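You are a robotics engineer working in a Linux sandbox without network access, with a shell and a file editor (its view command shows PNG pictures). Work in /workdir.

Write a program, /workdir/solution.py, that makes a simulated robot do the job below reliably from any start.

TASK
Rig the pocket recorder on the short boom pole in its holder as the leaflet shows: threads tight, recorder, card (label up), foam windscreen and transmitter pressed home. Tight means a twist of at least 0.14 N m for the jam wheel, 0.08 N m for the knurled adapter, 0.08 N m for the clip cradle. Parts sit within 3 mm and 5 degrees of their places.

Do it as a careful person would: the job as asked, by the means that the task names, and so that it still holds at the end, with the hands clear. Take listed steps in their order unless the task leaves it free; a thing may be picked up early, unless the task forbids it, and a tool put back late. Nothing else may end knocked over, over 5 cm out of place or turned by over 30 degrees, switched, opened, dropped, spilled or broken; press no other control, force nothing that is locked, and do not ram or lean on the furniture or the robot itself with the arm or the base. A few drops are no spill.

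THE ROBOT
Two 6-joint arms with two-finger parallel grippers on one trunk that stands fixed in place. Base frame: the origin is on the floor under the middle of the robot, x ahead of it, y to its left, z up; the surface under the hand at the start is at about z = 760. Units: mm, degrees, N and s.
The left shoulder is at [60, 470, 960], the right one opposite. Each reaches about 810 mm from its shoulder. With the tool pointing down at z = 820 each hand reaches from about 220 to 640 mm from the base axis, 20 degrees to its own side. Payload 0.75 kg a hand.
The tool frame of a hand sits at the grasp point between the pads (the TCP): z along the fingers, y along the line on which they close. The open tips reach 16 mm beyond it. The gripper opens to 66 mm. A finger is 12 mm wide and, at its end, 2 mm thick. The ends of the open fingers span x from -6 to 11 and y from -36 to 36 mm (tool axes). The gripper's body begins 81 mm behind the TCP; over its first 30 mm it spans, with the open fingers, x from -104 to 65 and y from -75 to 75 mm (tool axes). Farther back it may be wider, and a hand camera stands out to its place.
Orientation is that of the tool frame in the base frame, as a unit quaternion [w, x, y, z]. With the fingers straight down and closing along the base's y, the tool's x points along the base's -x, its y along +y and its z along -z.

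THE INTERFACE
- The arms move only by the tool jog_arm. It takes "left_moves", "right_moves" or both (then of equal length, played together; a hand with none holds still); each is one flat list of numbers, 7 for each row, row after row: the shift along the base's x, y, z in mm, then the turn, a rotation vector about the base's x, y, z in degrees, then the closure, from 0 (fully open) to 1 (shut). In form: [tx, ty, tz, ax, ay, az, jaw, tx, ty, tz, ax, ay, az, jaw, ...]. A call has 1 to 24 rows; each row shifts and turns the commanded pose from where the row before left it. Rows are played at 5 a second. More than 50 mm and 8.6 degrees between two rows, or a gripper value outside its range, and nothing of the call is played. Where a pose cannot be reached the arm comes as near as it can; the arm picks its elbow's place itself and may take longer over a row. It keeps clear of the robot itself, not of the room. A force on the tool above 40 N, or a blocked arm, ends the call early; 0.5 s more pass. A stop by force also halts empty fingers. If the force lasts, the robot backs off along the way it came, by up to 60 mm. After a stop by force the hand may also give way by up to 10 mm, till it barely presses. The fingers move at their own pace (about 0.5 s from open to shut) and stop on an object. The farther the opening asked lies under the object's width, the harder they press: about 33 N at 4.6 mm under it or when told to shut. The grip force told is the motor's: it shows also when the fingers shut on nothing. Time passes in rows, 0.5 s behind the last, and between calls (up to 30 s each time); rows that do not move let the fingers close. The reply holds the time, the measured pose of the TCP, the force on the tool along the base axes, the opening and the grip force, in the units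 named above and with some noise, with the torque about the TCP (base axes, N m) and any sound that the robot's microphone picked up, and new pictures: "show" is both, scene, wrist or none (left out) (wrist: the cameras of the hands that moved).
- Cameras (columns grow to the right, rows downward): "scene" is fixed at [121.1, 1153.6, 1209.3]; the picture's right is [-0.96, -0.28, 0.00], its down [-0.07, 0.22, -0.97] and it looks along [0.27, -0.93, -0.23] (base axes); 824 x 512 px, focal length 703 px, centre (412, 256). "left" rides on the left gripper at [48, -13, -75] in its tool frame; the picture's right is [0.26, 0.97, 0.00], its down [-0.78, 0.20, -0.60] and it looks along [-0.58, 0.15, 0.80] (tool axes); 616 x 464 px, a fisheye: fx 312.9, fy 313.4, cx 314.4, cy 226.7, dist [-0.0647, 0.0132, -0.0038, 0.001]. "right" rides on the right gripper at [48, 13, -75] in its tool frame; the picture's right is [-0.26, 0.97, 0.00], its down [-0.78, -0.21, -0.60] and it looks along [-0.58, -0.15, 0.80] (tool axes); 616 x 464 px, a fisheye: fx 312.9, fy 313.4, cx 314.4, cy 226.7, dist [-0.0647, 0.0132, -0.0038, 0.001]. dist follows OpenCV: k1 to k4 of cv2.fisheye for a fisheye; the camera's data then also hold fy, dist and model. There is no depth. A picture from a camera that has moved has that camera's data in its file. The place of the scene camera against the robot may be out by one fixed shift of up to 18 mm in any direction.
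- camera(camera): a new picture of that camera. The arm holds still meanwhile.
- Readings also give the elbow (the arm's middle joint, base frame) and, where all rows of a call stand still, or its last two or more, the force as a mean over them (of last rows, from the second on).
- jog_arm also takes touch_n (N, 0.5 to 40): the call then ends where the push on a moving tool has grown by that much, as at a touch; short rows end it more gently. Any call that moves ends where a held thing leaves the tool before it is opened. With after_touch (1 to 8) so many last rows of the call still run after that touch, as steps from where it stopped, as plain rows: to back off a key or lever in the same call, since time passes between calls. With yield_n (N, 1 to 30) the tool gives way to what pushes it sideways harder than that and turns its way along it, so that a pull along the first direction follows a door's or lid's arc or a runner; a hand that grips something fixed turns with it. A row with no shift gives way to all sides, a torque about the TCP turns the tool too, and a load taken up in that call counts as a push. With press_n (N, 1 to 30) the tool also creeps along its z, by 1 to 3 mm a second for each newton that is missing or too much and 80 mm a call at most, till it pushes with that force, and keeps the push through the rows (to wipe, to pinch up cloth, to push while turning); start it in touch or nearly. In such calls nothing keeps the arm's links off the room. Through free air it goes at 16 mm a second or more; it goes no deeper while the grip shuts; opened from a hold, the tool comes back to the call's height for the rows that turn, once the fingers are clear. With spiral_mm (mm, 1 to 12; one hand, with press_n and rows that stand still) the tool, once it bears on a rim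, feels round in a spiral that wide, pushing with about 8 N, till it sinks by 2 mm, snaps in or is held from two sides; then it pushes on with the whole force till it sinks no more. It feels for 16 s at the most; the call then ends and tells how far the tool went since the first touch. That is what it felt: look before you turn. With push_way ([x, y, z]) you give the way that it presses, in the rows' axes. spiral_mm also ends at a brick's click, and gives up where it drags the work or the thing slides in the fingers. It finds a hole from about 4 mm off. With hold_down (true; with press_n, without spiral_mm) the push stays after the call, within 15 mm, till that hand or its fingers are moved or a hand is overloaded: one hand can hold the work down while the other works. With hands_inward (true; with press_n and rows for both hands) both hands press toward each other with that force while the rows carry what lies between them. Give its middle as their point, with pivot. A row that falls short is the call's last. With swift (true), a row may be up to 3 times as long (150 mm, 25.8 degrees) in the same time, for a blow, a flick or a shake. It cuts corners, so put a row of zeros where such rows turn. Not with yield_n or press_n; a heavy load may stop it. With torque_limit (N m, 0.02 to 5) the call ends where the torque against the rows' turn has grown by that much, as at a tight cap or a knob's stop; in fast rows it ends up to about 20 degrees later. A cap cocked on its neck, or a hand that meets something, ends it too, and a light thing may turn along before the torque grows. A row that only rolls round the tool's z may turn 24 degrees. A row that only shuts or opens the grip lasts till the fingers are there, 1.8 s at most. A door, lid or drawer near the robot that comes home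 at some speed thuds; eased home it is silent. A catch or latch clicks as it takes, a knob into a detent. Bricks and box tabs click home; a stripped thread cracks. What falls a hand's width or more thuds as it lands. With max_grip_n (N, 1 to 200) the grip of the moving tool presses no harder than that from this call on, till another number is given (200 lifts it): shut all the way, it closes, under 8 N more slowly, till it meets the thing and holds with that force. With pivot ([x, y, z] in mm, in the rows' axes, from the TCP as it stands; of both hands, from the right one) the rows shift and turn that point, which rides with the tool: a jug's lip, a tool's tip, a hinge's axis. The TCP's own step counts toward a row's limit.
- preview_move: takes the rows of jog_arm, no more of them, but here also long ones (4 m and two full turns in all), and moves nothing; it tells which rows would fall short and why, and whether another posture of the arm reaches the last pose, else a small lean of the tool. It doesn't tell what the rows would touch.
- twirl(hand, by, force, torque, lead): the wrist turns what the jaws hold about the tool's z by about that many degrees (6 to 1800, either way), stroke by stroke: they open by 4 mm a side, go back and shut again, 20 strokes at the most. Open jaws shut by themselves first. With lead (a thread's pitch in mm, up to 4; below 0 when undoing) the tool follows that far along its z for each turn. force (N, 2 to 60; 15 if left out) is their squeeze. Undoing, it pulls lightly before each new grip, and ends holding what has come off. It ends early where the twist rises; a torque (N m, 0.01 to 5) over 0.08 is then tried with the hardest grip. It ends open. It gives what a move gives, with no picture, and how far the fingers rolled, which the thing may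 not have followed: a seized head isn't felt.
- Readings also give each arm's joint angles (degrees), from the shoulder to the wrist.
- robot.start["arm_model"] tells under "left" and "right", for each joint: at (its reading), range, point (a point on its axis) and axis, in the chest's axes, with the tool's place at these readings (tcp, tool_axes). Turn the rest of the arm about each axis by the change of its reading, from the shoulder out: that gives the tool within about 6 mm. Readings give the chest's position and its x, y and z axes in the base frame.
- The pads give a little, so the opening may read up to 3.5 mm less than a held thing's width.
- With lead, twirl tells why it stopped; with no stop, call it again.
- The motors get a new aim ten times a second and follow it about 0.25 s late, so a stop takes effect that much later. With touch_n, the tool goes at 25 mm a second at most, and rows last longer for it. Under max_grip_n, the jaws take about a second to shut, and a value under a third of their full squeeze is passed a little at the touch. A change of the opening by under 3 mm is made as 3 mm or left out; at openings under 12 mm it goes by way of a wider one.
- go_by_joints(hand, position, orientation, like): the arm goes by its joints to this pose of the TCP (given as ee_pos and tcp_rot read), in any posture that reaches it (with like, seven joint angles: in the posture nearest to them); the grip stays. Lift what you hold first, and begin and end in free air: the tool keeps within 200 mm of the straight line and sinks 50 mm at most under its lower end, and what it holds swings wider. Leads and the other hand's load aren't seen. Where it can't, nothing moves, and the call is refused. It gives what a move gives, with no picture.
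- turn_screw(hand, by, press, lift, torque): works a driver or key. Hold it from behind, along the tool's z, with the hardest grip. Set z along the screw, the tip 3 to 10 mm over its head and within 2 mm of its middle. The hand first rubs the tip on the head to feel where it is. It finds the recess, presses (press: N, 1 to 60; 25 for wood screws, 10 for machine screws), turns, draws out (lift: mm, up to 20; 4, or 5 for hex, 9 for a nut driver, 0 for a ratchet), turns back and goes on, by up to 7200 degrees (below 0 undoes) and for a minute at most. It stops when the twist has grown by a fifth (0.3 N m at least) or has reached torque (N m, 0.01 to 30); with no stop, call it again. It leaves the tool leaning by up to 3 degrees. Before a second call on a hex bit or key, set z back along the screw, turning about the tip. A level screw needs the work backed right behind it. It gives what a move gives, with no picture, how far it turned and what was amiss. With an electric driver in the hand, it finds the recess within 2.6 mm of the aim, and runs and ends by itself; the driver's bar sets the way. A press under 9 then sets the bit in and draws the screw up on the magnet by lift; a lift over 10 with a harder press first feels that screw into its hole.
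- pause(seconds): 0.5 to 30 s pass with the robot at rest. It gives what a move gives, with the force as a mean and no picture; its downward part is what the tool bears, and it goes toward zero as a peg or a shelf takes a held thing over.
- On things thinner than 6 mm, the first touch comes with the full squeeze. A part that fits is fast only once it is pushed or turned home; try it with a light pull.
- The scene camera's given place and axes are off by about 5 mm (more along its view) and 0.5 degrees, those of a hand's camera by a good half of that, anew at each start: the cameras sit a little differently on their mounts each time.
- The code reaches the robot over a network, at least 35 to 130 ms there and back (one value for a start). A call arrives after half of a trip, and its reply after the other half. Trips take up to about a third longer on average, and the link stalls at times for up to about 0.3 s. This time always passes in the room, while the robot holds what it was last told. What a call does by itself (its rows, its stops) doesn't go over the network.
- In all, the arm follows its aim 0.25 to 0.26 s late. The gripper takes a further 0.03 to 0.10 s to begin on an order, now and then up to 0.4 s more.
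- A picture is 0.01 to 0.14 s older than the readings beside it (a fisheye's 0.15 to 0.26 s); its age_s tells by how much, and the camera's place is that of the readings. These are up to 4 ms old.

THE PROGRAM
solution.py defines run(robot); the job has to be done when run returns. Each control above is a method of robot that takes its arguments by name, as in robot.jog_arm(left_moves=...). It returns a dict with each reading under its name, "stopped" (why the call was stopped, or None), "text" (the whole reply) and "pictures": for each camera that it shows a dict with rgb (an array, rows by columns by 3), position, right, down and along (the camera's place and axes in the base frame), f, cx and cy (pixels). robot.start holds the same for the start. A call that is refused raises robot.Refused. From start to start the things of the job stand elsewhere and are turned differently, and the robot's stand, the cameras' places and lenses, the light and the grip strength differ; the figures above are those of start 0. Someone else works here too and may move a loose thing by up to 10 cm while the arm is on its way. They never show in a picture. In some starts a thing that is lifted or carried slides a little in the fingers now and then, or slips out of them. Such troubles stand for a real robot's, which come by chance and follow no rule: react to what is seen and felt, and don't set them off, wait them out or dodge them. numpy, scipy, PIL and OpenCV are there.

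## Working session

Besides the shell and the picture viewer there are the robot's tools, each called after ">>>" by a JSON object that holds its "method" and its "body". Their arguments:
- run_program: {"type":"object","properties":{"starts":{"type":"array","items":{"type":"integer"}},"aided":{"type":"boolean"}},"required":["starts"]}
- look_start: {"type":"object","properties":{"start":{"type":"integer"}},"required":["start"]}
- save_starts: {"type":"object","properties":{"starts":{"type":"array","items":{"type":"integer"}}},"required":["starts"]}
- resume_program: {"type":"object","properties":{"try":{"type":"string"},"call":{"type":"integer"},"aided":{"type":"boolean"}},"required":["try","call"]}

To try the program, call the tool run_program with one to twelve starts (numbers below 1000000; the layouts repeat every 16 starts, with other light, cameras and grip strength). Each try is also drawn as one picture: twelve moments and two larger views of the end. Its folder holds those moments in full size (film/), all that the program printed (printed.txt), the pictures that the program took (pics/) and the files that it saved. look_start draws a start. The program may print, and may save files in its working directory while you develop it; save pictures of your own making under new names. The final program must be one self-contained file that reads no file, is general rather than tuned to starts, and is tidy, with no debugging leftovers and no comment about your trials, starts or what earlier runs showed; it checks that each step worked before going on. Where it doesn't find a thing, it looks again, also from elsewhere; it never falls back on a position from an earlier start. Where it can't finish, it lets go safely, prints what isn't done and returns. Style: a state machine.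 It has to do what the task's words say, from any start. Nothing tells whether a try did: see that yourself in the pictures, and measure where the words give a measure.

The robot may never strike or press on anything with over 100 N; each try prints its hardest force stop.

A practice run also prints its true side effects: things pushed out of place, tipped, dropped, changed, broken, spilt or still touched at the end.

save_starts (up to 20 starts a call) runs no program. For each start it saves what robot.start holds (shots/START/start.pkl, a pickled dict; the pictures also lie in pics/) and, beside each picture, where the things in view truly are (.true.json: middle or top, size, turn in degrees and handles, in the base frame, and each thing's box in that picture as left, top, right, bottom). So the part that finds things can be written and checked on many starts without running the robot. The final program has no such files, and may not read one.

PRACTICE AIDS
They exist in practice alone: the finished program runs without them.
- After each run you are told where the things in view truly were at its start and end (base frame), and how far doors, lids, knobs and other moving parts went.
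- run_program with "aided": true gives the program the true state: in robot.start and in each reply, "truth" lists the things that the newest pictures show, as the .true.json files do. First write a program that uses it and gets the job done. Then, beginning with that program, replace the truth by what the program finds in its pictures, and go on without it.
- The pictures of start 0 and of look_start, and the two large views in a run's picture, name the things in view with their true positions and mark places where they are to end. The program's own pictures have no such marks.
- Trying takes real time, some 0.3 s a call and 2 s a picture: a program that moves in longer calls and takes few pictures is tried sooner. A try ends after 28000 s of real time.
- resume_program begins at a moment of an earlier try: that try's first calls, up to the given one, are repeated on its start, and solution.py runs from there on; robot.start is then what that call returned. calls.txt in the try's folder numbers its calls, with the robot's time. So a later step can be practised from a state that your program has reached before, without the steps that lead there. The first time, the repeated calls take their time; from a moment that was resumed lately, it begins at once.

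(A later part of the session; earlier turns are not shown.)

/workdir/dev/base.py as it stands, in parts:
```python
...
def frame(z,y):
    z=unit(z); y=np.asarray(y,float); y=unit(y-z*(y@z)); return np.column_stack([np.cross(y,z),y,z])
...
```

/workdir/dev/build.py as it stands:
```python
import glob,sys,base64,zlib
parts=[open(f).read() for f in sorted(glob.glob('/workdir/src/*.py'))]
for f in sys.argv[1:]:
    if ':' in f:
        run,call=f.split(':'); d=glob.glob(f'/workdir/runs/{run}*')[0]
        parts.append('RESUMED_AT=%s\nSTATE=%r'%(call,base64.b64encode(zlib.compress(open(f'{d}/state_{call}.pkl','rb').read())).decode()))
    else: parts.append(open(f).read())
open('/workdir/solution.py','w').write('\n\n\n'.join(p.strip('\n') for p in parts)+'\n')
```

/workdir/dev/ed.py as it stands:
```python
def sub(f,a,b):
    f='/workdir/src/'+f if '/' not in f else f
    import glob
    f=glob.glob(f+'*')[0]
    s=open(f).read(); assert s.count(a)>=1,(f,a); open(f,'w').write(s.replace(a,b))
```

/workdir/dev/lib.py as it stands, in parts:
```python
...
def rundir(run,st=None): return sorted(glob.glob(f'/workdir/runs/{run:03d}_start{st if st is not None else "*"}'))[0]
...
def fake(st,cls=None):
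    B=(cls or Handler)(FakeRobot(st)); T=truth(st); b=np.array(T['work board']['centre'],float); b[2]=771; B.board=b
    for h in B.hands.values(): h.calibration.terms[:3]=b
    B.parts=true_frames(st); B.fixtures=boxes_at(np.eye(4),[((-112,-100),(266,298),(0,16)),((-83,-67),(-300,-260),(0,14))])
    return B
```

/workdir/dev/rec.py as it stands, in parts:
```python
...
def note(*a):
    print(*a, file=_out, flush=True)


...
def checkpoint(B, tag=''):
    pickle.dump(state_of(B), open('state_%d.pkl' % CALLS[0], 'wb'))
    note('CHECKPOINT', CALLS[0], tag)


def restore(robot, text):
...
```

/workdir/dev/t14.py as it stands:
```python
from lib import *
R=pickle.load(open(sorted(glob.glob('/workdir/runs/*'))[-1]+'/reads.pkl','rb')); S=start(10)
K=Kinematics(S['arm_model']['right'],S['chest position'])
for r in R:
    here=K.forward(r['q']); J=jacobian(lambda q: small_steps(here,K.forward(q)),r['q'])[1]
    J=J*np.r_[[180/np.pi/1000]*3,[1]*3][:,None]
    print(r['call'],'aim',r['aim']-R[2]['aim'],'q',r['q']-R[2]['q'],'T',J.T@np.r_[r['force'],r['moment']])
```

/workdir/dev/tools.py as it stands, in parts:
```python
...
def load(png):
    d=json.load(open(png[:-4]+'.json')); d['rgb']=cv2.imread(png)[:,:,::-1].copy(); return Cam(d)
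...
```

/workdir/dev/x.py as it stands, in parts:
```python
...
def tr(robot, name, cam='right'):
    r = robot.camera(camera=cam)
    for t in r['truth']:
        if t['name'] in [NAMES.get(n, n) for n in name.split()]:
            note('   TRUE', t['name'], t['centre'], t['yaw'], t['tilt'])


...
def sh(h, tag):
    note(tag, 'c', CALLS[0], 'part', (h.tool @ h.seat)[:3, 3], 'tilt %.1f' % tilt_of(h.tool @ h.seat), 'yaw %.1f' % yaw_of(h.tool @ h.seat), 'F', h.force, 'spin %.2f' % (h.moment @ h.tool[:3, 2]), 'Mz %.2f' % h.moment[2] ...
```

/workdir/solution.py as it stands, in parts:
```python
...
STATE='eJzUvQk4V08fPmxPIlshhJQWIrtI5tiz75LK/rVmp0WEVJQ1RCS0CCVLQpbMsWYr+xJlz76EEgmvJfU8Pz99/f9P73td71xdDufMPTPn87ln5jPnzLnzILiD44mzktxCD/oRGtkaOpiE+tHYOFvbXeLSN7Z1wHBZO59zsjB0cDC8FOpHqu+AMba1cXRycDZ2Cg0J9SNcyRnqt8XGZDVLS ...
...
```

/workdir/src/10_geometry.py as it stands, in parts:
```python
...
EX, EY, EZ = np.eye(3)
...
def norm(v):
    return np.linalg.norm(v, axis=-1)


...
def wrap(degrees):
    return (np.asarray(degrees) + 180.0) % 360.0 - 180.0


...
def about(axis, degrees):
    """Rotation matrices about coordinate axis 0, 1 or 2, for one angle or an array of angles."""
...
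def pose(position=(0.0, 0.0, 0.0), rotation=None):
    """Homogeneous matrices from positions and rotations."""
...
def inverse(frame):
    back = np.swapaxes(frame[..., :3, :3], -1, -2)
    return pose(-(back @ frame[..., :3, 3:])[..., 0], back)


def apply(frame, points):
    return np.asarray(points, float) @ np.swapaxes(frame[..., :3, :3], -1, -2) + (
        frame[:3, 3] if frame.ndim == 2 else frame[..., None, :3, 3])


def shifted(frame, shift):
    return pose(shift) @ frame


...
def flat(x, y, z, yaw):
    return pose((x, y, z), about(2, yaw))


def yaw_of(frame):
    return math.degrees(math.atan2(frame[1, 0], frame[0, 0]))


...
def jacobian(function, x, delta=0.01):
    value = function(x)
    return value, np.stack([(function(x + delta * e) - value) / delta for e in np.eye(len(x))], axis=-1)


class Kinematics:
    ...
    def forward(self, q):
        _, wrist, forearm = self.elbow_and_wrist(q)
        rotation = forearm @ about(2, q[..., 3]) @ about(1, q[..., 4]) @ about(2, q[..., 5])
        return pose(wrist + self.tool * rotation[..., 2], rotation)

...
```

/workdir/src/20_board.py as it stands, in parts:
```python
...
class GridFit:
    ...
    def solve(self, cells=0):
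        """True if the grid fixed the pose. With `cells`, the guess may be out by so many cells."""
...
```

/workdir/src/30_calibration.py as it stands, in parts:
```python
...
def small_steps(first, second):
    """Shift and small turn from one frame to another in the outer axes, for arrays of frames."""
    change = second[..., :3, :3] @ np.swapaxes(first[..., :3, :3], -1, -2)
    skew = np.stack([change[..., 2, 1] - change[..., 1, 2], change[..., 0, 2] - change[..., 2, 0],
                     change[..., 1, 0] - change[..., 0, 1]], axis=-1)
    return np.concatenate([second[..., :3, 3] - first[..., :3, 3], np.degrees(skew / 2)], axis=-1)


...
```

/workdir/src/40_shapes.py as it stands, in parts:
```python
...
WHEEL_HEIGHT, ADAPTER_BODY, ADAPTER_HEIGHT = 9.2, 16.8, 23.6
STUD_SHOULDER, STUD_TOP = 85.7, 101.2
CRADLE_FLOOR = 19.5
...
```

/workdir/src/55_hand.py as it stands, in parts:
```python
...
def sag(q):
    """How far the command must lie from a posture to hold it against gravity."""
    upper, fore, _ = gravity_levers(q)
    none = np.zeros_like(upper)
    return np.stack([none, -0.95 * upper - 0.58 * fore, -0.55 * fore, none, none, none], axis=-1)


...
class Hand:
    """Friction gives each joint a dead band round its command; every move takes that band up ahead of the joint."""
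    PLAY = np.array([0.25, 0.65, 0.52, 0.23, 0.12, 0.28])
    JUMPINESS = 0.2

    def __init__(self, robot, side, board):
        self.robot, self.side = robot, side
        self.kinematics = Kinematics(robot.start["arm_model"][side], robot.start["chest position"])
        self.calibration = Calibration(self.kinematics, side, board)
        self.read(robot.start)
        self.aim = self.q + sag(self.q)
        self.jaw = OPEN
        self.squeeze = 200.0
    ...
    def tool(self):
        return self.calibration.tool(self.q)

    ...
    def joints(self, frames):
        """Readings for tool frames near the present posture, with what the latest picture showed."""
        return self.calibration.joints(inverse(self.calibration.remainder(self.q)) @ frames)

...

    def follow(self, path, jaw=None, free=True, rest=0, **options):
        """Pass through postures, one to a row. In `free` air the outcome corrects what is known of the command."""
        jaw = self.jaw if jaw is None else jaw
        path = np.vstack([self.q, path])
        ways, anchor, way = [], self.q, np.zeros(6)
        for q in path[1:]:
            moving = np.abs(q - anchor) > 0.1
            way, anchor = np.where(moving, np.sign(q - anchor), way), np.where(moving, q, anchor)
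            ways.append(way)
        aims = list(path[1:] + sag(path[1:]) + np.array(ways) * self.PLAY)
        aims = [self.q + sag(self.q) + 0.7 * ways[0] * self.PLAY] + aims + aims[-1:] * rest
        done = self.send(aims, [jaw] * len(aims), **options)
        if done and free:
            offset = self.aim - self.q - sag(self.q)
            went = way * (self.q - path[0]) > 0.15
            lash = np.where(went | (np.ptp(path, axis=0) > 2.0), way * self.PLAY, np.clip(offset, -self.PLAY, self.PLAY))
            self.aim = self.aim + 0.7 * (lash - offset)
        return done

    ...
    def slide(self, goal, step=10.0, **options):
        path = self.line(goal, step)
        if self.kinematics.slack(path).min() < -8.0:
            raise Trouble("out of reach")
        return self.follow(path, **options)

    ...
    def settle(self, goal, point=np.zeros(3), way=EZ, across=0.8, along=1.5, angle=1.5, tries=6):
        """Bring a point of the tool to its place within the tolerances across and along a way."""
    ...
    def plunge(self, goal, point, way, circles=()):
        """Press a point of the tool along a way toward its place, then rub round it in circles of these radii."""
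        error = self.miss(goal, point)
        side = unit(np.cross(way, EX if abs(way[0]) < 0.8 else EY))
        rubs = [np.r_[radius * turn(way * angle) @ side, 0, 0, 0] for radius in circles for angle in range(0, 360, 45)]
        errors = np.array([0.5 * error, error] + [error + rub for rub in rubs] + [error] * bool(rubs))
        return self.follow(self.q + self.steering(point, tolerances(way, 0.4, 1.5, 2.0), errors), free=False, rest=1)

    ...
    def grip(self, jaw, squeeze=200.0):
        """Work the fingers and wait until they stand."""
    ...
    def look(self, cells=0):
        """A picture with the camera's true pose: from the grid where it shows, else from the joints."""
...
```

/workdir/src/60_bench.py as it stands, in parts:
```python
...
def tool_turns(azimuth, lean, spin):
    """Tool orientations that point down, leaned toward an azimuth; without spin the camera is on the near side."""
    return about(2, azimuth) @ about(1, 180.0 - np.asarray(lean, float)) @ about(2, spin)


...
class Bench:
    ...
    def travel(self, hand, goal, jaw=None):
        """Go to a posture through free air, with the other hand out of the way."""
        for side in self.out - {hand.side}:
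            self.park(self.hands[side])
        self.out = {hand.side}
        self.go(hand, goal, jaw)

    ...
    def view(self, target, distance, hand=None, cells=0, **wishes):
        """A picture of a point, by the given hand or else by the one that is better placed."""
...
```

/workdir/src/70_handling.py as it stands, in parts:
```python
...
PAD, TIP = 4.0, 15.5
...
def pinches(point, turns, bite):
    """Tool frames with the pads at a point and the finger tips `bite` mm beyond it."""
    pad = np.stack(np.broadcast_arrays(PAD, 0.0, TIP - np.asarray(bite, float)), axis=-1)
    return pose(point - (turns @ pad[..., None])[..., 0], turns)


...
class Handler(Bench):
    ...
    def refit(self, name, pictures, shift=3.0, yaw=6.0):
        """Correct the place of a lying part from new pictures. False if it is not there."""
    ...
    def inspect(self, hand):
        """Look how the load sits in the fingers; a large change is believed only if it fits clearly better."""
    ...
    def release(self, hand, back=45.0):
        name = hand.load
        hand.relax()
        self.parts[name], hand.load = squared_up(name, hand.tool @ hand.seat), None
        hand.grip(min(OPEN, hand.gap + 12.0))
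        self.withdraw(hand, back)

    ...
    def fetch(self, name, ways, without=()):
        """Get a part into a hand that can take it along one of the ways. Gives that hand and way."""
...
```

>>> {"method": "resume_program", "body": {"try": "018_start10", "call": 445}}

```text
start 10: the program ran to its end; ended at 771 s after 62 calls; force stops 0; side effects: none; picture: runs/021_start10/film.png
truly, at the start (base frame, mm): jam wheel middle [312.0, -226.0, 776.0], turned -165.0 degrees; knurled adapter middle [267.0, -158.0, 780.0], turned 52.0 degrees; clip cradle middle [338.0, 187.0, 791.0], turned 3.0 degrees; pocket recorder middle [373.0, -333.0, 786.0], turned -9.0 degrees; recorder card middle [288.0, -430.0, 789.0], turned -90.0 degrees; foam windscreen middle [438.0, -450.0, 792.0], turned -90.0 degrees; plug-in transmitter middle [275.0, -310.0, 779.0], turned -90.0 degrees; short boom pole middle [438.0, 8.0, 821.0], turned -180.0 degrees; work board middle [363.0, -150.0, 773.0], turned -90.0 degrees; fur windscreen middle [565.0, -225.0, 812.0], turned 11.0 degrees; leaflet middle [625.0, 139.0, 893.0], turned -89.0 degrees; level rocker middle [639.0, -258.0, 837.0], turned to -0.0 degrees (shut 0.0, open 8.0)
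truly, at the end (base frame, mm): jam wheel middle [438.0, -150.0, 861.0], turned -165.0 degrees; knurled adapter middle [438.0, -150.0, 878.0], turned 169.0 degrees; clip cradle middle [440.0, -149.0, 907.0], turned 120.0 degrees; pocket recorder middle [373.0, -333.0, 786.0], turned -9.0 degrees; recorder card middle [288.0, -430.0, 789.0], turned -90.0 degrees; foam windscreen middle [438.0, -450.0, 792.0], turned -90.0 degrees; plug-in transmitter middle [275.0, -310.0, 779.0], turned -90.0 degrees; work board middle [363.0, -150.0, 773.0], turned -90.0 degrees; fur windscreen middle [565.0, -225.0, 812.0], turned 11.0 degrees; level rocker middle [639.0, -258.0, 837.0], turned to -0.0 degrees (shut 0.0, open 8.0); short boom pole middle [438.0, 8.0, 821.0], turned 180.0 degrees; card flap middle [666.0, -269.0, 836.0], turned to 0.9 degrees (shut 0.0, open 140.0); audio recorder middle [654.0, -258.0, 801.0], turned 11.0 degrees; record key middle [661.0, -281.0, 821.0], slid to -0.0 (shut 0.0, open 1.0); play key middle [661.0, -281.0, 801.0], slid to -0.0 (shut 0.0, open 1.0); stop key middle [660.0, -281.0, 781.0], slid to -0.0 (shut 0.0, open 1.0)
truly, parts that move: level rocker turns from 0 (shut) to 8 (open) degrees: -0 at the start, -0 to -0 on the way, -0 at the end; card flap turns from 0 (shut) to 140 (open) degrees: 0.9 at the start, 0.9 to 0.9 on the way, 0.9 at the end; lock wheel turns from 0 (shut) to 180 (open) degrees: 0 at the start, 0 to 0 on the way, 0 at the end; record key slides from 0 (shut) to 1 (open) mm: -0 at the start, -0 to -0 on the way, -0 at the end; play key slides from 0 (shut) to 1 (open) mm: -0 at the start, -0 to -0 on the way, -0 at the end; stop key slides from 0 (shut) to 1 (open) mm: -0 at the start, -0 to -0 on the way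, -0 at the end
```

```bash
cd /workdir/dev; python t14.py | sed 's/  */ /g'
```

```text
446 aim [-0.25 -0.65 0.46 0.02 -0.01 0.33] q [ 0.04 -0.01 0.01 -0.03 -0.19 -0.09] T [ 0.3 0.1 -1.7 0.05 -1.19 -0.06]
447 aim [0. 0. 0. 0. 0. 0.] q [-0. 0.01 0.01 0. -0.01 0. ] T [-0.14 0.4 0.92 0. 0.36 0.03]
448 aim [0. 0. 0. 0. 0. 0.] q [0. 0. 0. 0. 0. 0.] T [-0.11 0.34 0.86 0.01 0.37 0.03]
449 aim [0. 0. 0. 0. 0. 0.] q [ 0.01 -0.01 -0.01 -0.02 -0.03 0.01] T [-0.31 0.14 1.18 -0.12 0.72 0.01]
450 aim [0. 0. 0. 0. 0. 0.] q [ 0.01 -0.01 -0.01 -0.02 -0.03 0.01] T [-0.13 0.22 0.7 -0.04 0.34 -0.02]
451 aim [0. 0. 0. 0. 0. 0.] q [ 0.01 0.01 -0.06 -0.02 -0. 0.01] T [-0.08 0.33 0.85 -0.02 0.36 0. ]
452 aim [0. 0. 0. 0. 0. 0.] q [ 0.01 0.01 -0.06 -0.02 -0. 0.01] T [-0.14 0.11 0.6 -0.03 0.33 0.02]
453 aim [0. 0. 0. 0. 0. 0.] q [ 0.01 0. -0.07 -0.02 0. 0.01] T [-0.12 0.05 0.58 -0.02 0.33 0.02]
454 aim [ 0. -0. 0.01 0. -0.01 0. ] q [ 0.02 0.02 -0.08 -0.02 -0.01 0.01] T [-0.15 0.24 0.64 -0.06 0.3 0.02]
455 aim [ 0.01 0.01 -0.01 -0.01 -0.01 0. ] q [ 0.02 0.01 -0.09 -0.02 0.11 0.01] T [-0.35 0.47 1.6 -0.16 0.81 -0.01]
456 aim [-0.02 -0. -0.01 -0.01 -0.01 -0. ] q [ 0.03 -0.01 -0.11 -0.02 0.17 0.01] T [ 0.05 0.3 1.5 0.03 0.85 -0.01]
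457 aim [ 0. 0.01 -0. 0.01 -0.01 0. ] q [ 0.02 -0.01 -0.11 -0.01 0.12 0.01] T [ 0.21 0.14 1.18 0.17 0.82 -0.02]
458 aim [ 0.01 0. -0.01 -0.01 -0. 0. ] q [ 0.03 -0.01 -0.13 -0.01 0.12 0.01] T [-0.14 -0.17 0.87 -0.12 0.73 -0.06]
459 aim [-0.01 -0. -0. 0.01 0. 0. ] q [ 0.06 -0.01 -0.14 -0.06 0.12 0.02] T [-0.03 0.05 1.15 -0.04 0.77 -0.06]
460 aim [-0.01 -0. 0.01 0.01 -0.01 0.02] q [ 0.05 -0.01 -0.15 -0.06 0.11 0.02] T [ 0.15 0.05 0.56 0.08 0.41 -0. ]
461 aim [ 0.01 0.01 0. -0. 0.01 0.02] q [ 0.06 -0. -0.16 -0.06 0.11 0.02] T [ 0.21 0.27 0.6 0.13 0.34 -0. ]
462 aim [ 0.02 0.01 0. -0.01 -0. 0.01] q [ 0.06 -0. -0.16 -0.06 0.11 0.02] T [-0.09 0.08 0.35 -0.01 0.23 0.03]
463 aim [-0.01 0. 0. 0.01 -0.01 -0.01] q [ 0.07 0.03 -0.19 -0.04 0.01 0.03] T [-0.44 -0.15 0.3 -0.19 0.36 0.02]
464 aim [-0.03 -0.07 0.1 -0.03 0.02 -0.02] q [ 0.08 0.02 -0.18 -0.04 -0.03 0.03] T [ 0.35 -0.39 -0.35 0.2 0.02 0.02]
465 aim [ 0.1 0.08 0.04 -0.13 0. 0.04] q [ 0.09 0.02 -0.15 -0.08 -0.22 0.04] T [-0.17 -0.3 -0.92 -0.09 -0.44 -0.02]
466 aim [ 0.06 -0.04 0.11 -0.08 -0.04 0.06] q [ 0.08 0.03 -0.14 -0.06 -0.19 0.03] T [-0.06 -0.09 0.42 -0.03 0.3 -0.03]
467 aim [ 0. 0.12 0.01 -0.04 -0.02 -0.07] q [ 0.09 0.02 -0.13 -0.06 -0.18 0.04] T [-0.15 -0.51 0.08 -0.07 0.29 -0.04]
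468 aim [-0.08 0.04 0.03 0.08 -0.05 0.1 ] q [ 0.11 0.05 -0.16 -0.08 -0.18 0.05] T [-0. 0.1 0.89 0.02 0.62 0.01]
469 aim [-0.02 0.09 -0.03 -0.04 0.01 0.06] q [ 0.11 0.05 -0.16 -0.08 -0.18 0.05] T [0.02 0.22 1.28 0.08 0.75 0. ]
470 aim [ 0.01 -0.04 -0.08 -0.08 0.03 0.06] q [ 0.12 0.08 -0.21 -0.07 -0.09 0.05] T [-0.15 -0.08 0.73 -0.04 0.49 0.02]
471 aim [-0.01 -0.06 0.05 -0.08 -0.04 0.04] q [ 0.11 0.09 -0.22 -0.08 -0.1 0.05] T [-0.32 0.01 0.11 -0.16 0.06 0. ]
472 aim [-0.14 0.02 -0.03 0.01 -0. 0.01] q [ 0.11 0.08 -0.23 -0.08 -0.09 0.05] T [ 0.01 -0.24 0.28 0.03 0.25 0.02]
473 aim [ 0.04 -0.05 0.09 0.04 0.05 0.07] q [ 0.11 0.08 -0.23 -0.08 -0.09 0.05] T [-0.29 -0.21 -0.3 -0.18 -0.1 -0.03]
474 aim [ 0.05 0.05 0. -0.09 -0.01 -0.05] q [ 0.11 0.09 -0.22 -0.08 -0.1 0.05] T [-0.3 0.09 0.08 -0.11 -0.01 0.03]
475 aim [-0.09 0.02 -0.03 -0.06 -0.06 0.02] q [ 0.11 0.09 -0.22 -0.08 -0.1 0.05] T [-0.17 0.13 0.39 -0.04 0.17 0.02]
476 aim [ 0.02 0.08 -0. 0.06 0.08 0.07] q [ 0.11 0.08 -0.23 -0.08 -0.09 0.05] T [ 0. -0.07 0.08 0.03 0.08 -0.01]
477 aim [-0.14 0.07 0.02 0.03 0.02 0.02] q [ 0.11 0.08 -0.23 -0.08 -0.09 0.05] T [0.18 0.04 0.28 0.15 0.16 0.01]
478 aim [0. 0. 0. 0. 0. 0.] q [ 0.1 0.09 -0.24 -0.08 -0.1 0.04] T [0.17 0.2 0.82 0.14 0.4 0. ]
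479 aim [0. 0. 0. 0. 0. 0.] q [ 0.1 0.07 -0.25 -0.08 -0.15 0.04] T [-0.11 -0.19 -0.85 -0.13 -0.45 -0.05]
480 aim [0. 0. 0. 0. 0. 0.] q [ 0.1 0.07 -0.22 -0.08 -0.15 0.04] T [ 0. 0.08 0.42 -0.01 0.18 -0.03]
481 aim [0. 0. 0. 0. 0. 0.] q [ 0.09 0.07 -0.23 -0.09 -0.15 0.04] T [-0.07 0.07 0.08 -0.01 -0.02 0.01]
482 aim [0. 0. 0. 0. 0. 0.] q [ 0.1 0.07 -0.22 -0.08 -0.15 0.04] T [-0.01 -0.19 -0.64 -0. -0.35 0.01]
483 aim [0. 0. 0. 0. 0. 0.] q [ 0.09 0.06 -0.22 -0.09 -0.14 0.04] T [-0.09 -0.35 -0.58 -0.03 -0.22 0.03]
484 aim [0. 0. 0. 0. 0. 0.] q [ 0.09 0.08 -0.22 -0.1 -0.03 0.04] T [ 0.1 0.07 -0.29 0.04 -0.33 0.03]
485 aim [0. 0. 0. 0. 0. 0.] q [ 0.09 0.08 -0.22 -0.1 -0.03 0.04] T [ 0.26 -0.15 -0.32 0.14 -0.09 0.01]
486 aim [0. 0. 0. 0. 0. 0.] q [ 0.09 0.06 -0.19 -0.1 -0.06 0.04] T [-0.25 -0.14 -0.43 -0.15 -0.14 -0.03]
487 aim [0. 0. 0. 0. 0. 0.] q [ 0.1 0.06 -0.17 -0.09 -0.06 0.04] T [-0.35 -0.2 -0.61 -0.19 -0.23 -0. ]
488 aim [ 0. -0.5 0. 0. 0. 0. ] q [ 0.08 0.07 -0.17 -0.02 0.03 0.03] T [-0.33 0.29 -0.84 -0.2 -0.77 0. ]
489 aim [ 0. -0.4 0. 0. 0. 0. ] q [ 0.08 0.06 -0.18 -0.02 0.03 0.03] T [ 0.19 -0.06 -1.3 0.07 -0.83 0.07]
490 aim [ 0. -0.3 0. 0. 0. 0. ] q [ 0.07 0.03 -0.14 0.01 0. 0.02] T [ 0.11 0.04 -1.13 0.01 -0.74 0.05]
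491 aim [ 0. -0.2 0. 0. 0. 0. ] q [ 0.09 0.02 -0.12 -0.06 -0.16 0.04] T [ 0.15 0.04 -1.25 0.04 -0.83 0.03]
492 aim [ 0. -0.1 0. 0. 0. 0. ] q [ 0.09 0.04 -0.15 -0.02 -0.27 0.04] T [ 0.11 -0.31 -1.36 -0. -0.71 0.04]
493 aim [0. 0. 0. 0. 0. 0.] q [ 0.07 0. -0.1 -0. -0.29 0.03] T [-0.17 -0.12 -0.43 -0.06 -0.27 0. ]
494 aim [0. 0.1 0. 0. 0. 0. ] q [ 0.06 -0. -0.08 0. -0.39 0.02] T [-0.02 -0.12 -0.99 0.05 -0.61 0.06]
495 aim [0. 0.2 0. 0. 0. 0. ] q [ 0.07 -0. -0.06 0.01 -0.39 0.03] T [-0.01 -0.09 -0.06 0.02 0.02 0.01]
496 aim [0. 0.3 0. 0. 0. 0. ] q [ 0.07 0.01 -0.07 -0.02 -0.5 0.03] T [ 0.09 -0.17 -0.44 0.05 -0.16 -0.02]
497 aim [0. 0.4 0. 0. 0. 0. ] q [ 0.05 0.04 -0.04 0.1 -0.17 0.01] T [ 0.05 -0.09 0.38 0.03 0.24 0.06]
498 aim [ 0. 0. -0.4 0. 0. 0. ] q [ 0.07 0.03 -0.04 0.1 -0.16 -0.09] T [0.07 0.53 1.13 0.04 0.52 0.04]
499 aim [ 0. 0. -0.32 0. 0. 0. ] q [ 0.07 0.03 -0.06 0.1 -0.17 -0.09] T [0.19 0.58 0.71 0.12 0.21 0.05]
500 aim [ 0. 0. -0.24 0. 0. 0. ] q [ 0.04 0.03 -0.08 0.15 -0.17 -0.1 ] T [ 0.38 0.03 -0.04 0.14 0.01 0.02]
501 aim [ 0. 0. -0.16 0. 0. 0. ] q [ 0.03 0.03 -0.08 0.15 -0.29 -0.11] T [ 0.19 -0.19 -0.6 0.09 -0.26 0.02]
502 aim [ 0. 0. -0.08 0. 0. 0. ] q [ 0.03 0.03 -0.08 0.15 -0.29 -0.11] T [ 0.11 0.01 -0.25 0.1 -0.19 0.03]
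503 aim [0. 0. 0. 0. 0. 0.] q [ 0.02 0.03 -0.07 0.15 -0.29 -0.11] T [ 0.15 -0.15 -0.23 0.14 -0.11 0.04]
504 aim [0. 0. 0.08 0. 0. 0. ] q [ 0.01 0.03 -0.06 0.15 -0.29 -0.11] T [ 0.23 -0.22 -0.81 0.08 -0.46 -0.03]
505 aim [0. 0. 0.16 0. 0. 0. ] q [ 0.03 0. -0.07 0.16 -0.39 -0.11] T [-0.15 -0.4 -0.9 -0.04 -0.35 0.04]
506 aim [0. 0. 0.24 0. 0. 0. ] q [ 0. -0.03 0.14 0.14 -0.45 -0.11] T [ 0.16 -0.4 -1.44 0.08 -0.7 0.02]
507 aim [0. 0. 0.32 0. 0. 0. ] q [-0. -0.03 0.16 0.14 -0.44 -0.11] T [ 0.19 -0.5 -1.51 0.12 -0.74 0.01]
```

```bash
cd /workdir/dev; cat > t15.py <<'EOF'
from lib import *
import re
B=fake(10); h=B.hands['right']; K=h.kinematics; s=B.parts['stud']
def jac(q):
    here=K.forward(q); return jacobian(lambda q: small_steps(here,K.forward(q)),q)[1]*np.r_[[180/np.pi/1000]*3,[1]*3][:,None]
sets={19:[],20:[]}
for l in open(rundir(19)+'/notes.txt'):
    m=re.findall(r'\[([^\]]*)\]',l)
    if len(m)!=3: continue
    miss,F,D=[np.array(x.split(),float) for x in m]; yaw=float(l.split()[2])
    sets[19].append((h.calibration.joints(pinches(apply(s@flat(0,0,143,yaw),(-21,-34,0))-miss,tool_turns(0,0,0),0.0)),D,F))
sets[20]=[(r['q'],r['aim']-r['q']-sag(r['q']),r['force']) for r in pickle.load(open(rundir(20)+'/reads.pkl','rb'))]
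for name,data in sets.items():
  for L in (1e-4,0.03,0.1,0.3,1):
    A=[];Y=[]
    for q,D,F in data:
        J=jac(q); G=-(np.linalg.inv(J@J.T+np.diag([0,0,0,1,1,1])*(1/L)**2*1e-2)@J)[:3]
        A.append(np.c_[G*D,np.eye(3)]); Y.append(F)
    A,Y=np.vstack(A),np.concatenate(Y); c=np.linalg.solve(A.T@A+1e-3*np.eye(9),A.T@Y); print(name,L,c,np.std((Y-A@c).reshape(-1,3),axis=0))
EOF
python t15.py
```

```text
19 0.0001 [ 1.17  1.21  5.62  1.83  1.47 -0.    3.73  3.19  0.48] [3.   2.62 2.19]
19 0.03 [ 1.35  1.27  5.35  1.22  1.54 -5.92  3.74  3.19  0.49] [2.98 2.59 2.15]
19 0.1 [ 1.32  1.66  3.76  1.4   2.19 -0.95  3.89  3.33  0.68] [2.81 2.44 1.78]
19 0.3 [ 1.22  2.31  1.55  4.09  0.51 -0.47  4.35  3.78  0.67] [3.59 3.   2.18]
19 1 [ 1.29  2.56  0.66 17.34 -0.12 -0.55  4.17  3.65  0.45] [3.29 2.79 3.06]
20 0.0001 [ 1.07  2.52  1.92  2.1   3.07 -0.    1.36  1.43  1.58] [1.92 2.3  3.15]
20 0.03 [ 1.05  2.51  1.96  2.43  3.27 -0.11  1.34  1.43  1.53] [1.88 2.31 3.01]
20 0.1 [1.09 2.42 1.46 1.06 4.28 1.12 1.29 1.62 1.21] [1.8  2.13 2.46]
20 0.3 [ 1.14  2.33  0.12 -0.21  1.77  0.63  1.14  2.07  2.49] [2.32 3.2  3.11]
20 1 [ 1.04  2.23  0.2  -0.15  1.12  0.12  1.11  1.91  3.19] [2.4  3.13 3.59]
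```

```bash
cd /workdir/dev; python - <<'EOF'
from ed import sub
sub('55','''    JUMPINESS = 0.2
''','''    STIFFNESS = np.array([1.2, 3.0, 4.5, 1.8, 1.6, 1.0])
    JUMPINESS = 0.2
''')
sub('55','''    def follow(self, path, jaw=None, free=True, rest=0, **options):
        """Pass through postures, one to a row. In `free` air the outcome corrects what is known of the command."""
        jaw = self.jaw if jaw is None else jaw
        path = np.vstack([self.q, path])
        ways, anchor, way = [], self.q, np.zeros(6)
        for q in path[1:]:
            moving = np.abs(q - anchor) > 0.1
            way, anchor = np.where(moving, np.sign(q - anchor), way), np.where(moving, q, anchor)
            ways.append(way)
        aims = list(path[1:] + sag(path[1:]) + np.array(ways) * self.PLAY)
        aims = [self.q + sag(self.q) + 0.7 * ways[0] * self.PLAY] + aims + aims[-1:] * rest
''','''    def strain(self, point, forces):
        """How far the command must run ahead of the joints for a point of the tool to push with these forces."""
        slope = jacobian(lambda q: apply(self.calibration.tool(q), point), self.q)[1]
        return np.degrees(np.asarray(forces, float) @ slope / 1000.0) / self.STIFFNESS

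    def follow(self, path, jaw=None, free=True, rest=0, strain=0.0, **options):
        """Pass through postures, one to a row. In `free` air the outcome corrects what is known of the command."""
        jaw = self.jaw if jaw is None else jaw
        path = np.vstack([self.q, path])
        strain = np.broadcast_to(strain, path[1:].shape)
        ways, anchor, way = [], self.q, np.zeros(6)
        for q in path[1:]:
            moving = np.abs(q - anchor) > 0.1
            way, anchor = np.where(moving, np.sign(q - anchor), way), np.where(moving, q, anchor)
            ways.append(way)
        aims = list(path[1:] + sag(path[1:]) + np.array(ways) * self.PLAY + strain)
        aims = [self.q + sag(self.q) + 0.7 * ways[0] * self.PLAY + strain[0]] + aims + aims[-1:] * rest
''')
EOF
cat > e12.py <<'EOF'
def experiment(robot):
    B=restore(robot,STATE); B.__class__=Rigger; h=B.hands['right']
    zc=STUD_SHOULDER+WHEEL_HEIGHT+ADAPTER_BODY; s=B.parts['stud']; c=s[:3,3]
    y0=yaw_of(B.parts['cradle']); tp=np.array([PAD,0,TIP-3])
    R=tool_turns(0,0,0); h.grip(0); spot=np.array([-22,-37,0.]); a0=math.degrees(math.atan2(spot[1],spot[0]))
    tip=lambda yaw,z=None: pinches(apply(s@flat(0,0,z or zc+5+27+1.27*(yaw-180)/360,yaw),spot),R,0.0)
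    B.travel(h,h.calibration.joints(tip(y0+25,zc+70)))
    h.slide(tip(y0+25),5)
    yaw=y0+25
    def state(tag):
        global T
        p=apply(h.tool,tp)-c; ang=yaw+wrap(math.degrees(math.atan2(p[1],p[0]))-a0-yaw)
        T=[x for x in robot.camera(camera='right')['truth'] if x['name']=='clip cradle'][0] if tag else T
        note(tag,'yaw %.0f lag %.1f r %.1f z %.1f'%(yaw,ang-yaw,norm(p[:2]),p[2]-3-tip(yaw)[2,3]+TIP),h.force,h.stopped,(T['centre'][2],wrap(T['yaw']-ang).round()) if tag else '')
        return ang
    state('start')
    for k in range(70):
        n=45 if yaw>-1170 else 12
        ys=yaw-np.linspace(0,n,5)[1:]; goal=ys[-1]
        h.follow(h.joints(np.array([tip(y) for y in ys])),free=False,strain=h.strain(tp,-2.0*about(2,ys)[:,:,0]))
        was=yaw; yaw=goal; yaw=state(str(k) if k%3==0 or n<20 else '')
        if was-yaw<0.25*n: break
    checkpoint(B,'cranked')
    for f in (4,6,9,12,16,20,25):
        h.follow([h.q],free=False,rest=2,strain=h.strain(tp,-f*about(2,yaw)[:,0])); yaw=state('f%d'%f)
    tr(robot,'pole adapter wheel cradle')
EOF
python build.py rec.py x.py 018:445 e12.py
```

```text
(no output)
```

>>> {"method": "resume_program", "body": {"try": "018_start10", "call": 445, "aided": true}}

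```text
start 10: the program ran to its end; ended at 776 s after 66 calls; force stops 0; side effects: none; picture: runs/022_start10/film.png
truly, at the start (base frame, mm): jam wheel middle [312.0, -226.0, 776.0], turned -165.0 degrees; knurled adapter middle [267.0, -158.0, 780.0], turned 52.0 degrees; clip cradle middle [338.0, 187.0, 791.0], turned 3.0 degrees; pocket recorder middle [373.0, -333.0, 786.0], turned -9.0 degrees; recorder card middle [288.0, -430.0, 789.0], turned -90.0 degrees; foam windscreen middle [438.0, -450.0, 792.0], turned -90.0 degrees; plug-in transmitter middle [275.0, -310.0, 779.0], turned -90.0 degrees; short boom pole middle [438.0, 8.0, 821.0], turned -180.0 degrees; work board middle [363.0, -150.0, 773.0], turned -90.0 degrees; fur windscreen middle [565.0, -225.0, 812.0], turned 11.0 degrees; leaflet middle [625.0, 139.0, 893.0], turned -89.0 degrees; level rocker middle [639.0, -258.0, 837.0], turned to -0.0 degrees (shut 0.0, open 8.0)
truly, at the end (base frame, mm): jam wheel middle [439.0, -150.0, 861.0], turned -165.0 degrees; knurled adapter middle [439.0, -150.0, 878.0], turned 170.0 degrees; clip cradle middle [439.0, -147.0, 902.0], turned -180.0 degrees; pocket recorder middle [374.0, -333.0, 786.0], turned -9.0 degrees; recorder card middle [288.0, -430.0, 789.0], turned -90.0 degrees; foam windscreen middle [438.0, -450.0, 792.0], turned -90.0 degrees; plug-in transmitter middle [275.0, -310.0, 779.0], turned -90.0 degrees; fur windscreen middle [565.0, -225.0, 812.0], turned 11.0 degrees; level rocker middle [639.0, -258.0, 837.0], turned to -0.0 degrees (shut 0.0, open 8.0); card flap middle [666.0, -269.0, 836.0], turned to 0.9 degrees (shut 0.0, open 140.0); audio recorder middle [654.0, -258.0, 801.0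], turned 11.0 degrees; lock wheel middle [671.0, -206.0, 800.0], turned to 0.0 degrees (shut 0.0, open 180.0); record key middle [661.0, -281.0, 821.0], slid to -0.0 (shut 0.0, open 1.0); play key middle [661.0, -281.0, 801.0], slid to -0.0 (shut 0.0, open 1.0); microphone cable middle [710.0, -152.0, 810.0]; recorder cradle middle [678.0, -252.0, 800.0], turned 11.0 degrees
truly, parts that move: level rocker turns from 0 (shut) to 8 (open) degrees: -0 at the start, -0 to -0 on the way, -0 at the end; card flap turns from 0 (shut) to 140 (open) degrees: 0.9 at the start, 0.9 to 0.9 on the way, 0.9 at the end; lock wheel turns from 0 (shut) to 180 (open) degrees: 0 at the start, 0 to 0 on the way, 0 at the end; record key slides from 0 (shut) to 1 (open) mm: -0 at the start, -0 to -0 on the way, -0 at the end; play key slides from 0 (shut) to 1 (open) mm: -0 at the start, -0 to -0 on the way, -0 at the end; cable tie strap turns from 0 (shut) to 80 (open) degrees: -0 at the start, -0 to -0 on the way, -0 at the end
```

```bash
cd /workdir; cat $(ls -d runs/* | tail -1)/notes.txt | cut -c1-130 | sed 's/np.float64//;s/None//;s/  */ /g'
```

```text
start yaw 145 lag 0.5 r 43.0 z -0.4 [8.5 6.9 0.6] (907.0, (-26.0))
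0 yaw 100 lag -4.7 r 47.4 z -0.4 [8.4 6.1 0.3] (907.0, (-5.0))
 yaw 51 lag -0.6 r 42.1 z -0.7 [8. 6.4 0.9] 
 yaw 5 lag -4.5 r 43.0 z -1.6 [7.5 5. 0.3] 
3 yaw -45 lag 0.4 r 43.0 z -0.3 [-4.3 -5.5 0.1] (907.0, (-5.0))
 yaw -89 lag -0.5 r 45.0 z 1.1 [-5.7 -6.1 -1.2] 
 yaw -135 lag -0.3 r 37.9 z 1.9 [-7.5 -8.4 -0.7] 
6 yaw -180 lag -4.8 r 41.7 z 2.1 [-8.6 -6.3 -1.5] (906.0, (-6.0))
 yaw -230 lag 5.3 r 38.6 z 1.8 [5.2 7.9 3.1] 
 yaw -269 lag 2.3 r 37.7 z 1.1 [5.1 8. 3.9] 
9 yaw -312 lag -5.4 r 33.7 z 1.1 [ 6.5 10.6 1.6] (906.0, (5.0))
 yaw -363 lag -3.4 r 39.3 z 1.2 [11.1 8.9 0.5] 
 yaw -411 lag -1.7 r 42.2 z 1.2 [-2.9 -5.9 -0.6] 
12 yaw -458 lag 1.0 r 41.5 z 1.4 [-3.7 -7.5 -0.3] (905.0, (2.0))
 yaw -502 lag -6.9 r 33.6 z 1.1 [ -8.7 -11. 1. ] 
 yaw -554 lag -6.5 r 41.0 z 0.7 [-10.3 -8.1 -1.2] 
15 yaw -605 lag 2.0 r 40.3 z 0.1 [4.3 8.1 3.5] (905.0, (-3.0))
 yaw -648 lag -1.9 r 38.9 z -0.7 [5.8 9.3 2.4] 
 yaw -695 lag -5.9 r 40.2 z -0.6 [7. 7. 0.2] 
18 yaw -746 lag -2.7 r 43.7 z -1.7 [7.2 4.4 0.2] (904.0, (-6.0))
 yaw -794 lag -0.4 r 44.5 z -0.6 [-3.7 -6.4 -1.2] 
 yaw -839 lag -1.6 r 40.2 z 1.4 [-5.8 -7.1 -0.4] 
21 yaw -886 lag -2.0 r 41.6 z 1.4 [-8. -8.1 -1.5] (904.0, (-6.0))
 yaw -933 lag -2.6 r 40.9 z 0.8 [5. 6.8 4.2] 
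 yaw -980 lag 2.3 r 38.6 z 0.4 [5.1 8.2 2.3] 
24 yaw -1023 lag -1.2 r 36.2 z 0.2 [ 5.9 10.1 1.7] (903.0, (1.0))
 yaw -1069 lag -6.0 r 40.8 z -1.8 [ 7.3 4.7 -0.9] 
 yaw -1120 lag -1.5 r 43.0 z -1.6 [-2.9 -5.8 -0.8] 
27 yaw -1167 lag -2.4 r 43.6 z 0.3 [-4.4 -6.6 -0.7] (903.0, (-1.0))
 yaw -1214 lag -4.1 r 36.1 z 0.2 [-8.2 -9.9 0.4] 
29 yaw -1230 lag -7.9 r 34.2 z 0.4 [-12.1 -13.6 1. ] (902.0, (-0.0))
30 yaw -1250 lag 2.1 r 40.0 z 2.0 [-13.3 -10.5 0.5] (902.0, (-4.0))
31 yaw -1260 lag 4.1 r 40.1 z 1.9 [-15.1 -10.3 0.5] (902.0, (-3.0))
32 yaw -1268 lag 10.6 r 40.9 z 2.3 [-18.5 -11.5 1.4] (902.0, (-4.0))
CHECKPOINT 496 cranked
f4 yaw -1257 lag 0.2 r 40.8 z 2.5 [0.6 4.8 2.4] (902.0, (-4.0))
f6 yaw -1257 lag -0.3 r 40.9 z 2.3 [3. 8.4 3.7] (902.0, (-4.0))
f9 yaw -1257 lag -0.1 r 41.0 z 2.4 [0.4 6.6 2.8] (902.0, (-4.0))
f12 yaw -1257 lag -0.1 r 41.2 z 2.6 [-13.8 -2.2 -2.2] (902.0, (-4.0))
f16 yaw -1257 lag -1.6 r 41.9 z 2.7 [-14.2 0.5 -0.4] (903.0, (-2.0))
f20 yaw -1259 lag -8.0 r 46.0 z 4.1 [-4.1 13.7 2.5] (905.0, (6.0))
f25 yaw -1267 lag -72.2 r 96.7 z 6.3 [5.6 4.8 0.1] (902.0, (79.0))
 TRUE jam wheel [439.0, -150.0, 861.0] -165.0 0
 TRUE knurled adapter [439.0, -150.0, 878.0] 170.0 0
 TRUE clip cradle [439.0, -147.0, 902.0] -180.0 0
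```

```bash
cd /workdir/dev
python - <<'EOF'
from ed import sub
sub('55','''    def relax(self):''','''    def push(self, goal, point, way, force, lead=1.5):
        """Push a point of the tool along the line that leads to its place, with about that force."""
        ahead = self.miss(goal, point)[:3] @ way
        target = self.joints(shifted(goal, (lead - ahead) * way))
        self.follow([target], free=False, rest=2, strain=self.strain(point, force * way))
        return self.miss(goal, point)[:3] @ way

    def relax(self):''')
EOF
cat > e13.py <<'EOF'
def experiment(robot):
    B=restore(robot,STATE); B.__class__=Rigger; h=B.hands['right']
    zc=STUD_SHOULDER+WHEEL_HEIGHT+ADAPTER_BODY; s=B.parts['stud']
    h.relax(); h.slide(shifted(h.tool,(-6,0,0))); h.slide(shifted(h.tool,(0,0,50))); h.grip(66)
    B.parts['cradle']=s@flat(0,0,zc,180)
    ps=[B.view(s[:3,3]+(0,0,135),170,h,elevation=50,without=('cradle',))]
    ps.append(B.view(s[:3,3]+(0,0,135),170,h,elevation=50,without=('cradle',),unlike=[ps[0].frame[:3,3]]))
    B.refit('cradle',ps); note(B.parts['cradle'][:3,3],yaw_of(B.parts['cradle'])); tr(robot,'cradle')
    rec=flat(*B.parts['cradle'][:2,3],zc,yaw_of(B.parts['cradle']))@pose((0,8.5,CRADLE_FLOOR))
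    h,way=B.fetch('recorder',np.array([[rec@pose((0,0,z)) for z in (40,0)]]),('cradle',)); tr(robot,'recorder')
    at=lambda z: rec@pose((0,0,z))@inverse(h.seat)
    B.travel(h,h.calibration.joints(at(40))); B.inspect(h)
    h.slide(at(26),4); tail=lambda: apply(h.seat,(0,-40,0))
    ok=h.settle(at(23),tail(),across=.6); B.inspect(h); sh(h,f'over {ok}'); tr(robot,'recorder')
    B.extra['rec']=rec; checkpoint(B,'recorder over')
    for z in (18,14,10,6,3,0):
        h.slide(at(z),2,free=False,rest=2); sh(h,f'z{z}')
        if h.force[2]>6: break
    B.inspect(h); sh(h,'seen'); tr(robot,'recorder')
    for f in (3,6,9,12,15,18,22,26,30):
        h.push(at(0),h.seat[:3,3],-EZ,f); sh(h,f'f{f}')
        if 'click' in h.text: break
    B.inspect(h); sh(h,'seen'); tr(robot,'recorder cradle')
    h.plunge(shifted(h.tool,(0,0,4)),h.seat[:3,3],EZ); sh(h,'pull'); tr(robot,'recorder')
    B.release(h); B.refit('recorder',[h.look()]); note(B.parts['recorder'][:3,3],yaw_of(B.parts['recorder'])); tr(robot,'recorder cradle')
    checkpoint(B,'recorder in')
EOF
python build.py rec.py x.py 022:496 e13.py
```

```text
(no output)
```

>>> {"method": "resume_program", "body": {"try": "022_start10", "call": 496, "aided": true}}

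```text
start 10: the program ran to its end; ended at 845 s after 61 calls; force stops 0; side effects: none; picture: runs/023_start10/film.png
truly, at the start (base frame, mm): jam wheel middle [312.0, -226.0, 776.0], turned -165.0 degrees; knurled adapter middle [267.0, -158.0, 780.0], turned 52.0 degrees; clip cradle middle [338.0, 187.0, 791.0], turned 3.0 degrees; pocket recorder middle [373.0, -333.0, 786.0], turned -9.0 degrees; recorder card middle [288.0, -430.0, 789.0], turned -90.0 degrees; foam windscreen middle [438.0, -450.0, 792.0], turned -90.0 degrees; plug-in transmitter middle [275.0, -310.0, 779.0], turned -90.0 degrees; short boom pole middle [438.0, 8.0, 821.0], turned -180.0 degrees; work board middle [363.0, -150.0, 773.0], turned -90.0 degrees; fur windscreen middle [565.0, -225.0, 812.0], turned 11.0 degrees; leaflet middle [625.0, 139.0, 893.0], turned -89.0 degrees; level rocker middle [639.0, -258.0, 837.0], turned to -0.0 degrees (shut 0.0, open 8.0)
truly, at the end (base frame, mm): jam wheel middle [438.0, -150.0, 861.0], turned -165.0 degrees; knurled adapter middle [438.0, -150.0, 878.0], turned 169.0 degrees; clip cradle middle [438.0, -147.0, 902.0], turned 180.0 degrees; pocket recorder middle [438.0, -158.0, 918.0], turned 180.0 degrees; recorder card middle [288.0, -430.0, 789.0], turned -90.0 degrees; foam windscreen middle [438.0, -450.0, 792.0], turned -90.0 degrees; plug-in transmitter middle [275.0, -310.0, 779.0], turned -90.0 degrees; fur windscreen middle [565.0, -225.0, 812.0], turned 11.0 degrees; work board middle [363.0, -150.0, 773.0], turned -90.0 degrees; short boom pole middle [438.0, 8.0, 821.0], turned 180.0 degrees; level rocker middle [639.0, -258.0, 837.0], turned to -0.0 degrees (shut 0.0, open 8.0); card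 flap middle [666.0, -269.0, 836.0], turned to 0.9 degrees (shut 0.0, open 140.0); audio recorder middle [654.0, -258.0, 801.0], turned 11.0 degrees; record key middle [661.0, -281.0, 821.0], slid to -0.0 (shut 0.0, open 1.0); lock wheel middle [671.0, -206.0, 800.0], turned to 0.0 degrees (shut 0.0, open 180.0); play key middle [661.0, -281.0, 801.0], slid to -0.0 (shut 0.0, open 1.0)
truly, parts that move: level rocker turns from 0 (shut) to 8 (open) degrees: -0 at the start, -0 to -0 on the way, -0 at the end; card flap turns from 0 (shut) to 140 (open) degrees: 0.9 at the start, 0.9 to 0.9 on the way, 0.9 at the end; lock wheel turns from 0 (shut) to 180 (open) degrees: 0 at the start, 0 to 0 on the way, 0 at the end; record key slides from 0 (shut) to 1 (open) mm: -0 at the start, -0 to -0 on the way, -0 at the end; play key slides from 0 (shut) to 1 (open) mm: -0 at the start, -0 to -0 on the way, -0 at the end; cable tie strap turns from 0 (shut) to 80 (open) degrees: -0 at the start, -0 to -0 on the way, -0 at the end; stop key slides from 0 (shut) to 1 (open) mm: -0 at the start, -0 to -0 on the way, -0 at the end
```

```bash
cd /workdir; cat > dev/n.sh <<'EOF'
#!/bin/bash
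grep -v -e '^look.*True' -e tight/ $(ls -d /workdir/runs/${1:-}* | tail -1)/notes.txt | sed 's/np.float64//g;s/None//;s/  */ /g;s/ spin.*gap/ gap/' | cut -c1-${2:-150}
EOF
chmod +x dev/n.sh; dev/n.sh
```

```text
refit cradle [-0.1 -1.4 1. -0.6 -0.7 -0. ] 0.5 1.0
[ 75.4 1.3 112.4] 179.99007093892396
 TRUE clip cradle [438.0, -147.0, 902.0] 180.0 0
plan recorder right grip [ 0. 0. -1.] [-0. -1. -0.] direct 
refit recorder [-0.1 0.1 -0.1 -0.1 0.2 -0.2] 0.78 0.95
take recorder [-1.3 -0.4 0.2 -0.2 0.2 0. ] [-1. -1.7 2.6]
inspect recorder [-0.1 -0. 0.4 -0.2 -0.3 -0.1] 0.71 0.85 [0.1 0. 0.1 0.1 0.1 0. ] 51.8
 TRUE pocket recorder [374.0, -333.0, 822.0] -9.0 0
inspect recorder [-0.1 0. -0. -0. 0.2 -0. ] 0.75 0.85 [0.1 0. 0. 0.1 0.1 0. ] 51.8
inspect recorder [-0.2 -0.2 0.2 -0.1 0.2 -0. ] 0.76 0.85 [0.1 0. 0. 0.1 0.1 0. ] 51.8
over True c 527 part [ 76.2 -6.8 153.2] tilt 0.1 yaw -180.0 F [-2.1 -2.4 -0.5] gap 51.8
 TRUE pocket recorder [438.0, -157.0, 938.0] -180.0 0
CHECKPOINT 528 recorder over
z18 c 529 part [ 75.1 -7.7 150.6] tilt 0.3 yaw 179.9 F [ 0. -0.1 -1.1] gap 51.8
z14 c 530 part [ 76. -8. 143.9] tilt 0.0 yaw 179.8 F [-1.1 -2.3 -0.1] gap 51.8
z10 c 531 part [ 75.9 -8. 141.3] tilt 0.1 yaw 179.7 F [1.6 0.2 0.9] gap 51.8
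z6 c 532 part [ 75.9 -8.6 136.6] tilt 0.2 yaw 179.8 F [2.4 1.8 0.1] gap 51.8
z3 c 533 part [ 75.8 -8.2 134.8] tilt 0.1 yaw 179.8 F [-2.9 -3.7 -0.3] gap 51.8
z0 c 534 part [ 76.2 -7.8 134.6] tilt 0.1 yaw 179.9 F [-0.7 -1.6 3.6] gap 51.8
inspect recorder [ 0.1 0.1 -0.1 0. -0.1 0.1] 0.73 0.85 [0.1 0. 0. 0.1 0.1 0. ] 51.8
seen c 536 part [ 76.3 -8.1 134.6] tilt 0.0 yaw 180.0 F [-0.3 -1.9 4.4] gap 51.8
 TRUE pocket recorder [438.0, -158.0, 919.0] -180.0 0
f3 c 538 part [ 76.1 -8.1 134.6] tilt 0.1 yaw 180.0 F [ 1.1 -0.5 3.5] gap 51.8
f6 c 539 part [ 76.1 -8.1 134.5] tilt 0.0 yaw 179.8 F [2.5 0.7 7.2] gap 51.8
f9 c 540 part [ 76.2 -8.2 134.3] tilt 0.1 yaw 179.8 F [ 2.1 0.9 10.6] gap 51.8
f12 c 541 part [ 76.1 -8.4 134. ] tilt 0.1 yaw 179.8 F [ 0.9 -0.6 13.1] gap 51.8
 call 542 jog_arm ['heard: snap']
f15 c 542 part [ 76.3 -8.5 132.8] tilt 0.3 yaw 179.8 F [ 0.4 -0.3 17.4] gap 51.8
f18 c 543 part [ 76.3 -8.4 132.8] tilt 0.3 yaw 179.8 F [-0.8 -1.2 23.6] gap 51.8
f22 c 544 part [ 76.4 -8.4 132.8] tilt 0.3 yaw 179.9 F [ 4.1 1.8 26.4] gap 51.8
f26 c 545 part [ 76.4 -8.4 132.7] tilt 0.2 yaw 179.9 F [ 3.8 0.4 36.3] gap 51.8
f30 c 546 part [ 76.4 -8.4 132.6] tilt 0.2 yaw 179.9 F [ 1.9 -0.4 38.2] gap 51.8
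inspect recorder [-0. -0.2 0.5 -0.8 0.1 -0.1] 0.74 0.85 [0.1 0. 0. 0.1 0.1 0. ] 51.8
seen c 548 part [ 76.3 -8.3 133. ] tilt 0.6 yaw 179.8 F [ 2.2 0.8 39.7] gap 51.8
 TRUE clip cradle [438.0, -147.0, 902.0] 180.0 0
 TRUE pocket recorder [438.0, -159.0, 918.0] 180.0 0
pull c 550 part [ 75.9 -8.2 133.3] tilt 0.5 yaw 179.8 F [ 4.6 4.6 -6.6] gap 51.8
 TRUE pocket recorder [438.0, -158.0, 918.0] 180.0 0
refit recorder [-0.2 -0.1 0.3 0.1 0.8 -0.1] 0.76 0.94
[ 76.2 -8.1 133.6] 179.69942270660016
 TRUE clip cradle [438.0, -147.0, 902.0] 180.0 0
 TRUE pocket recorder [438.0, -158.0, 918.0] 180.0 0
CHECKPOINT 557 recorder in
```

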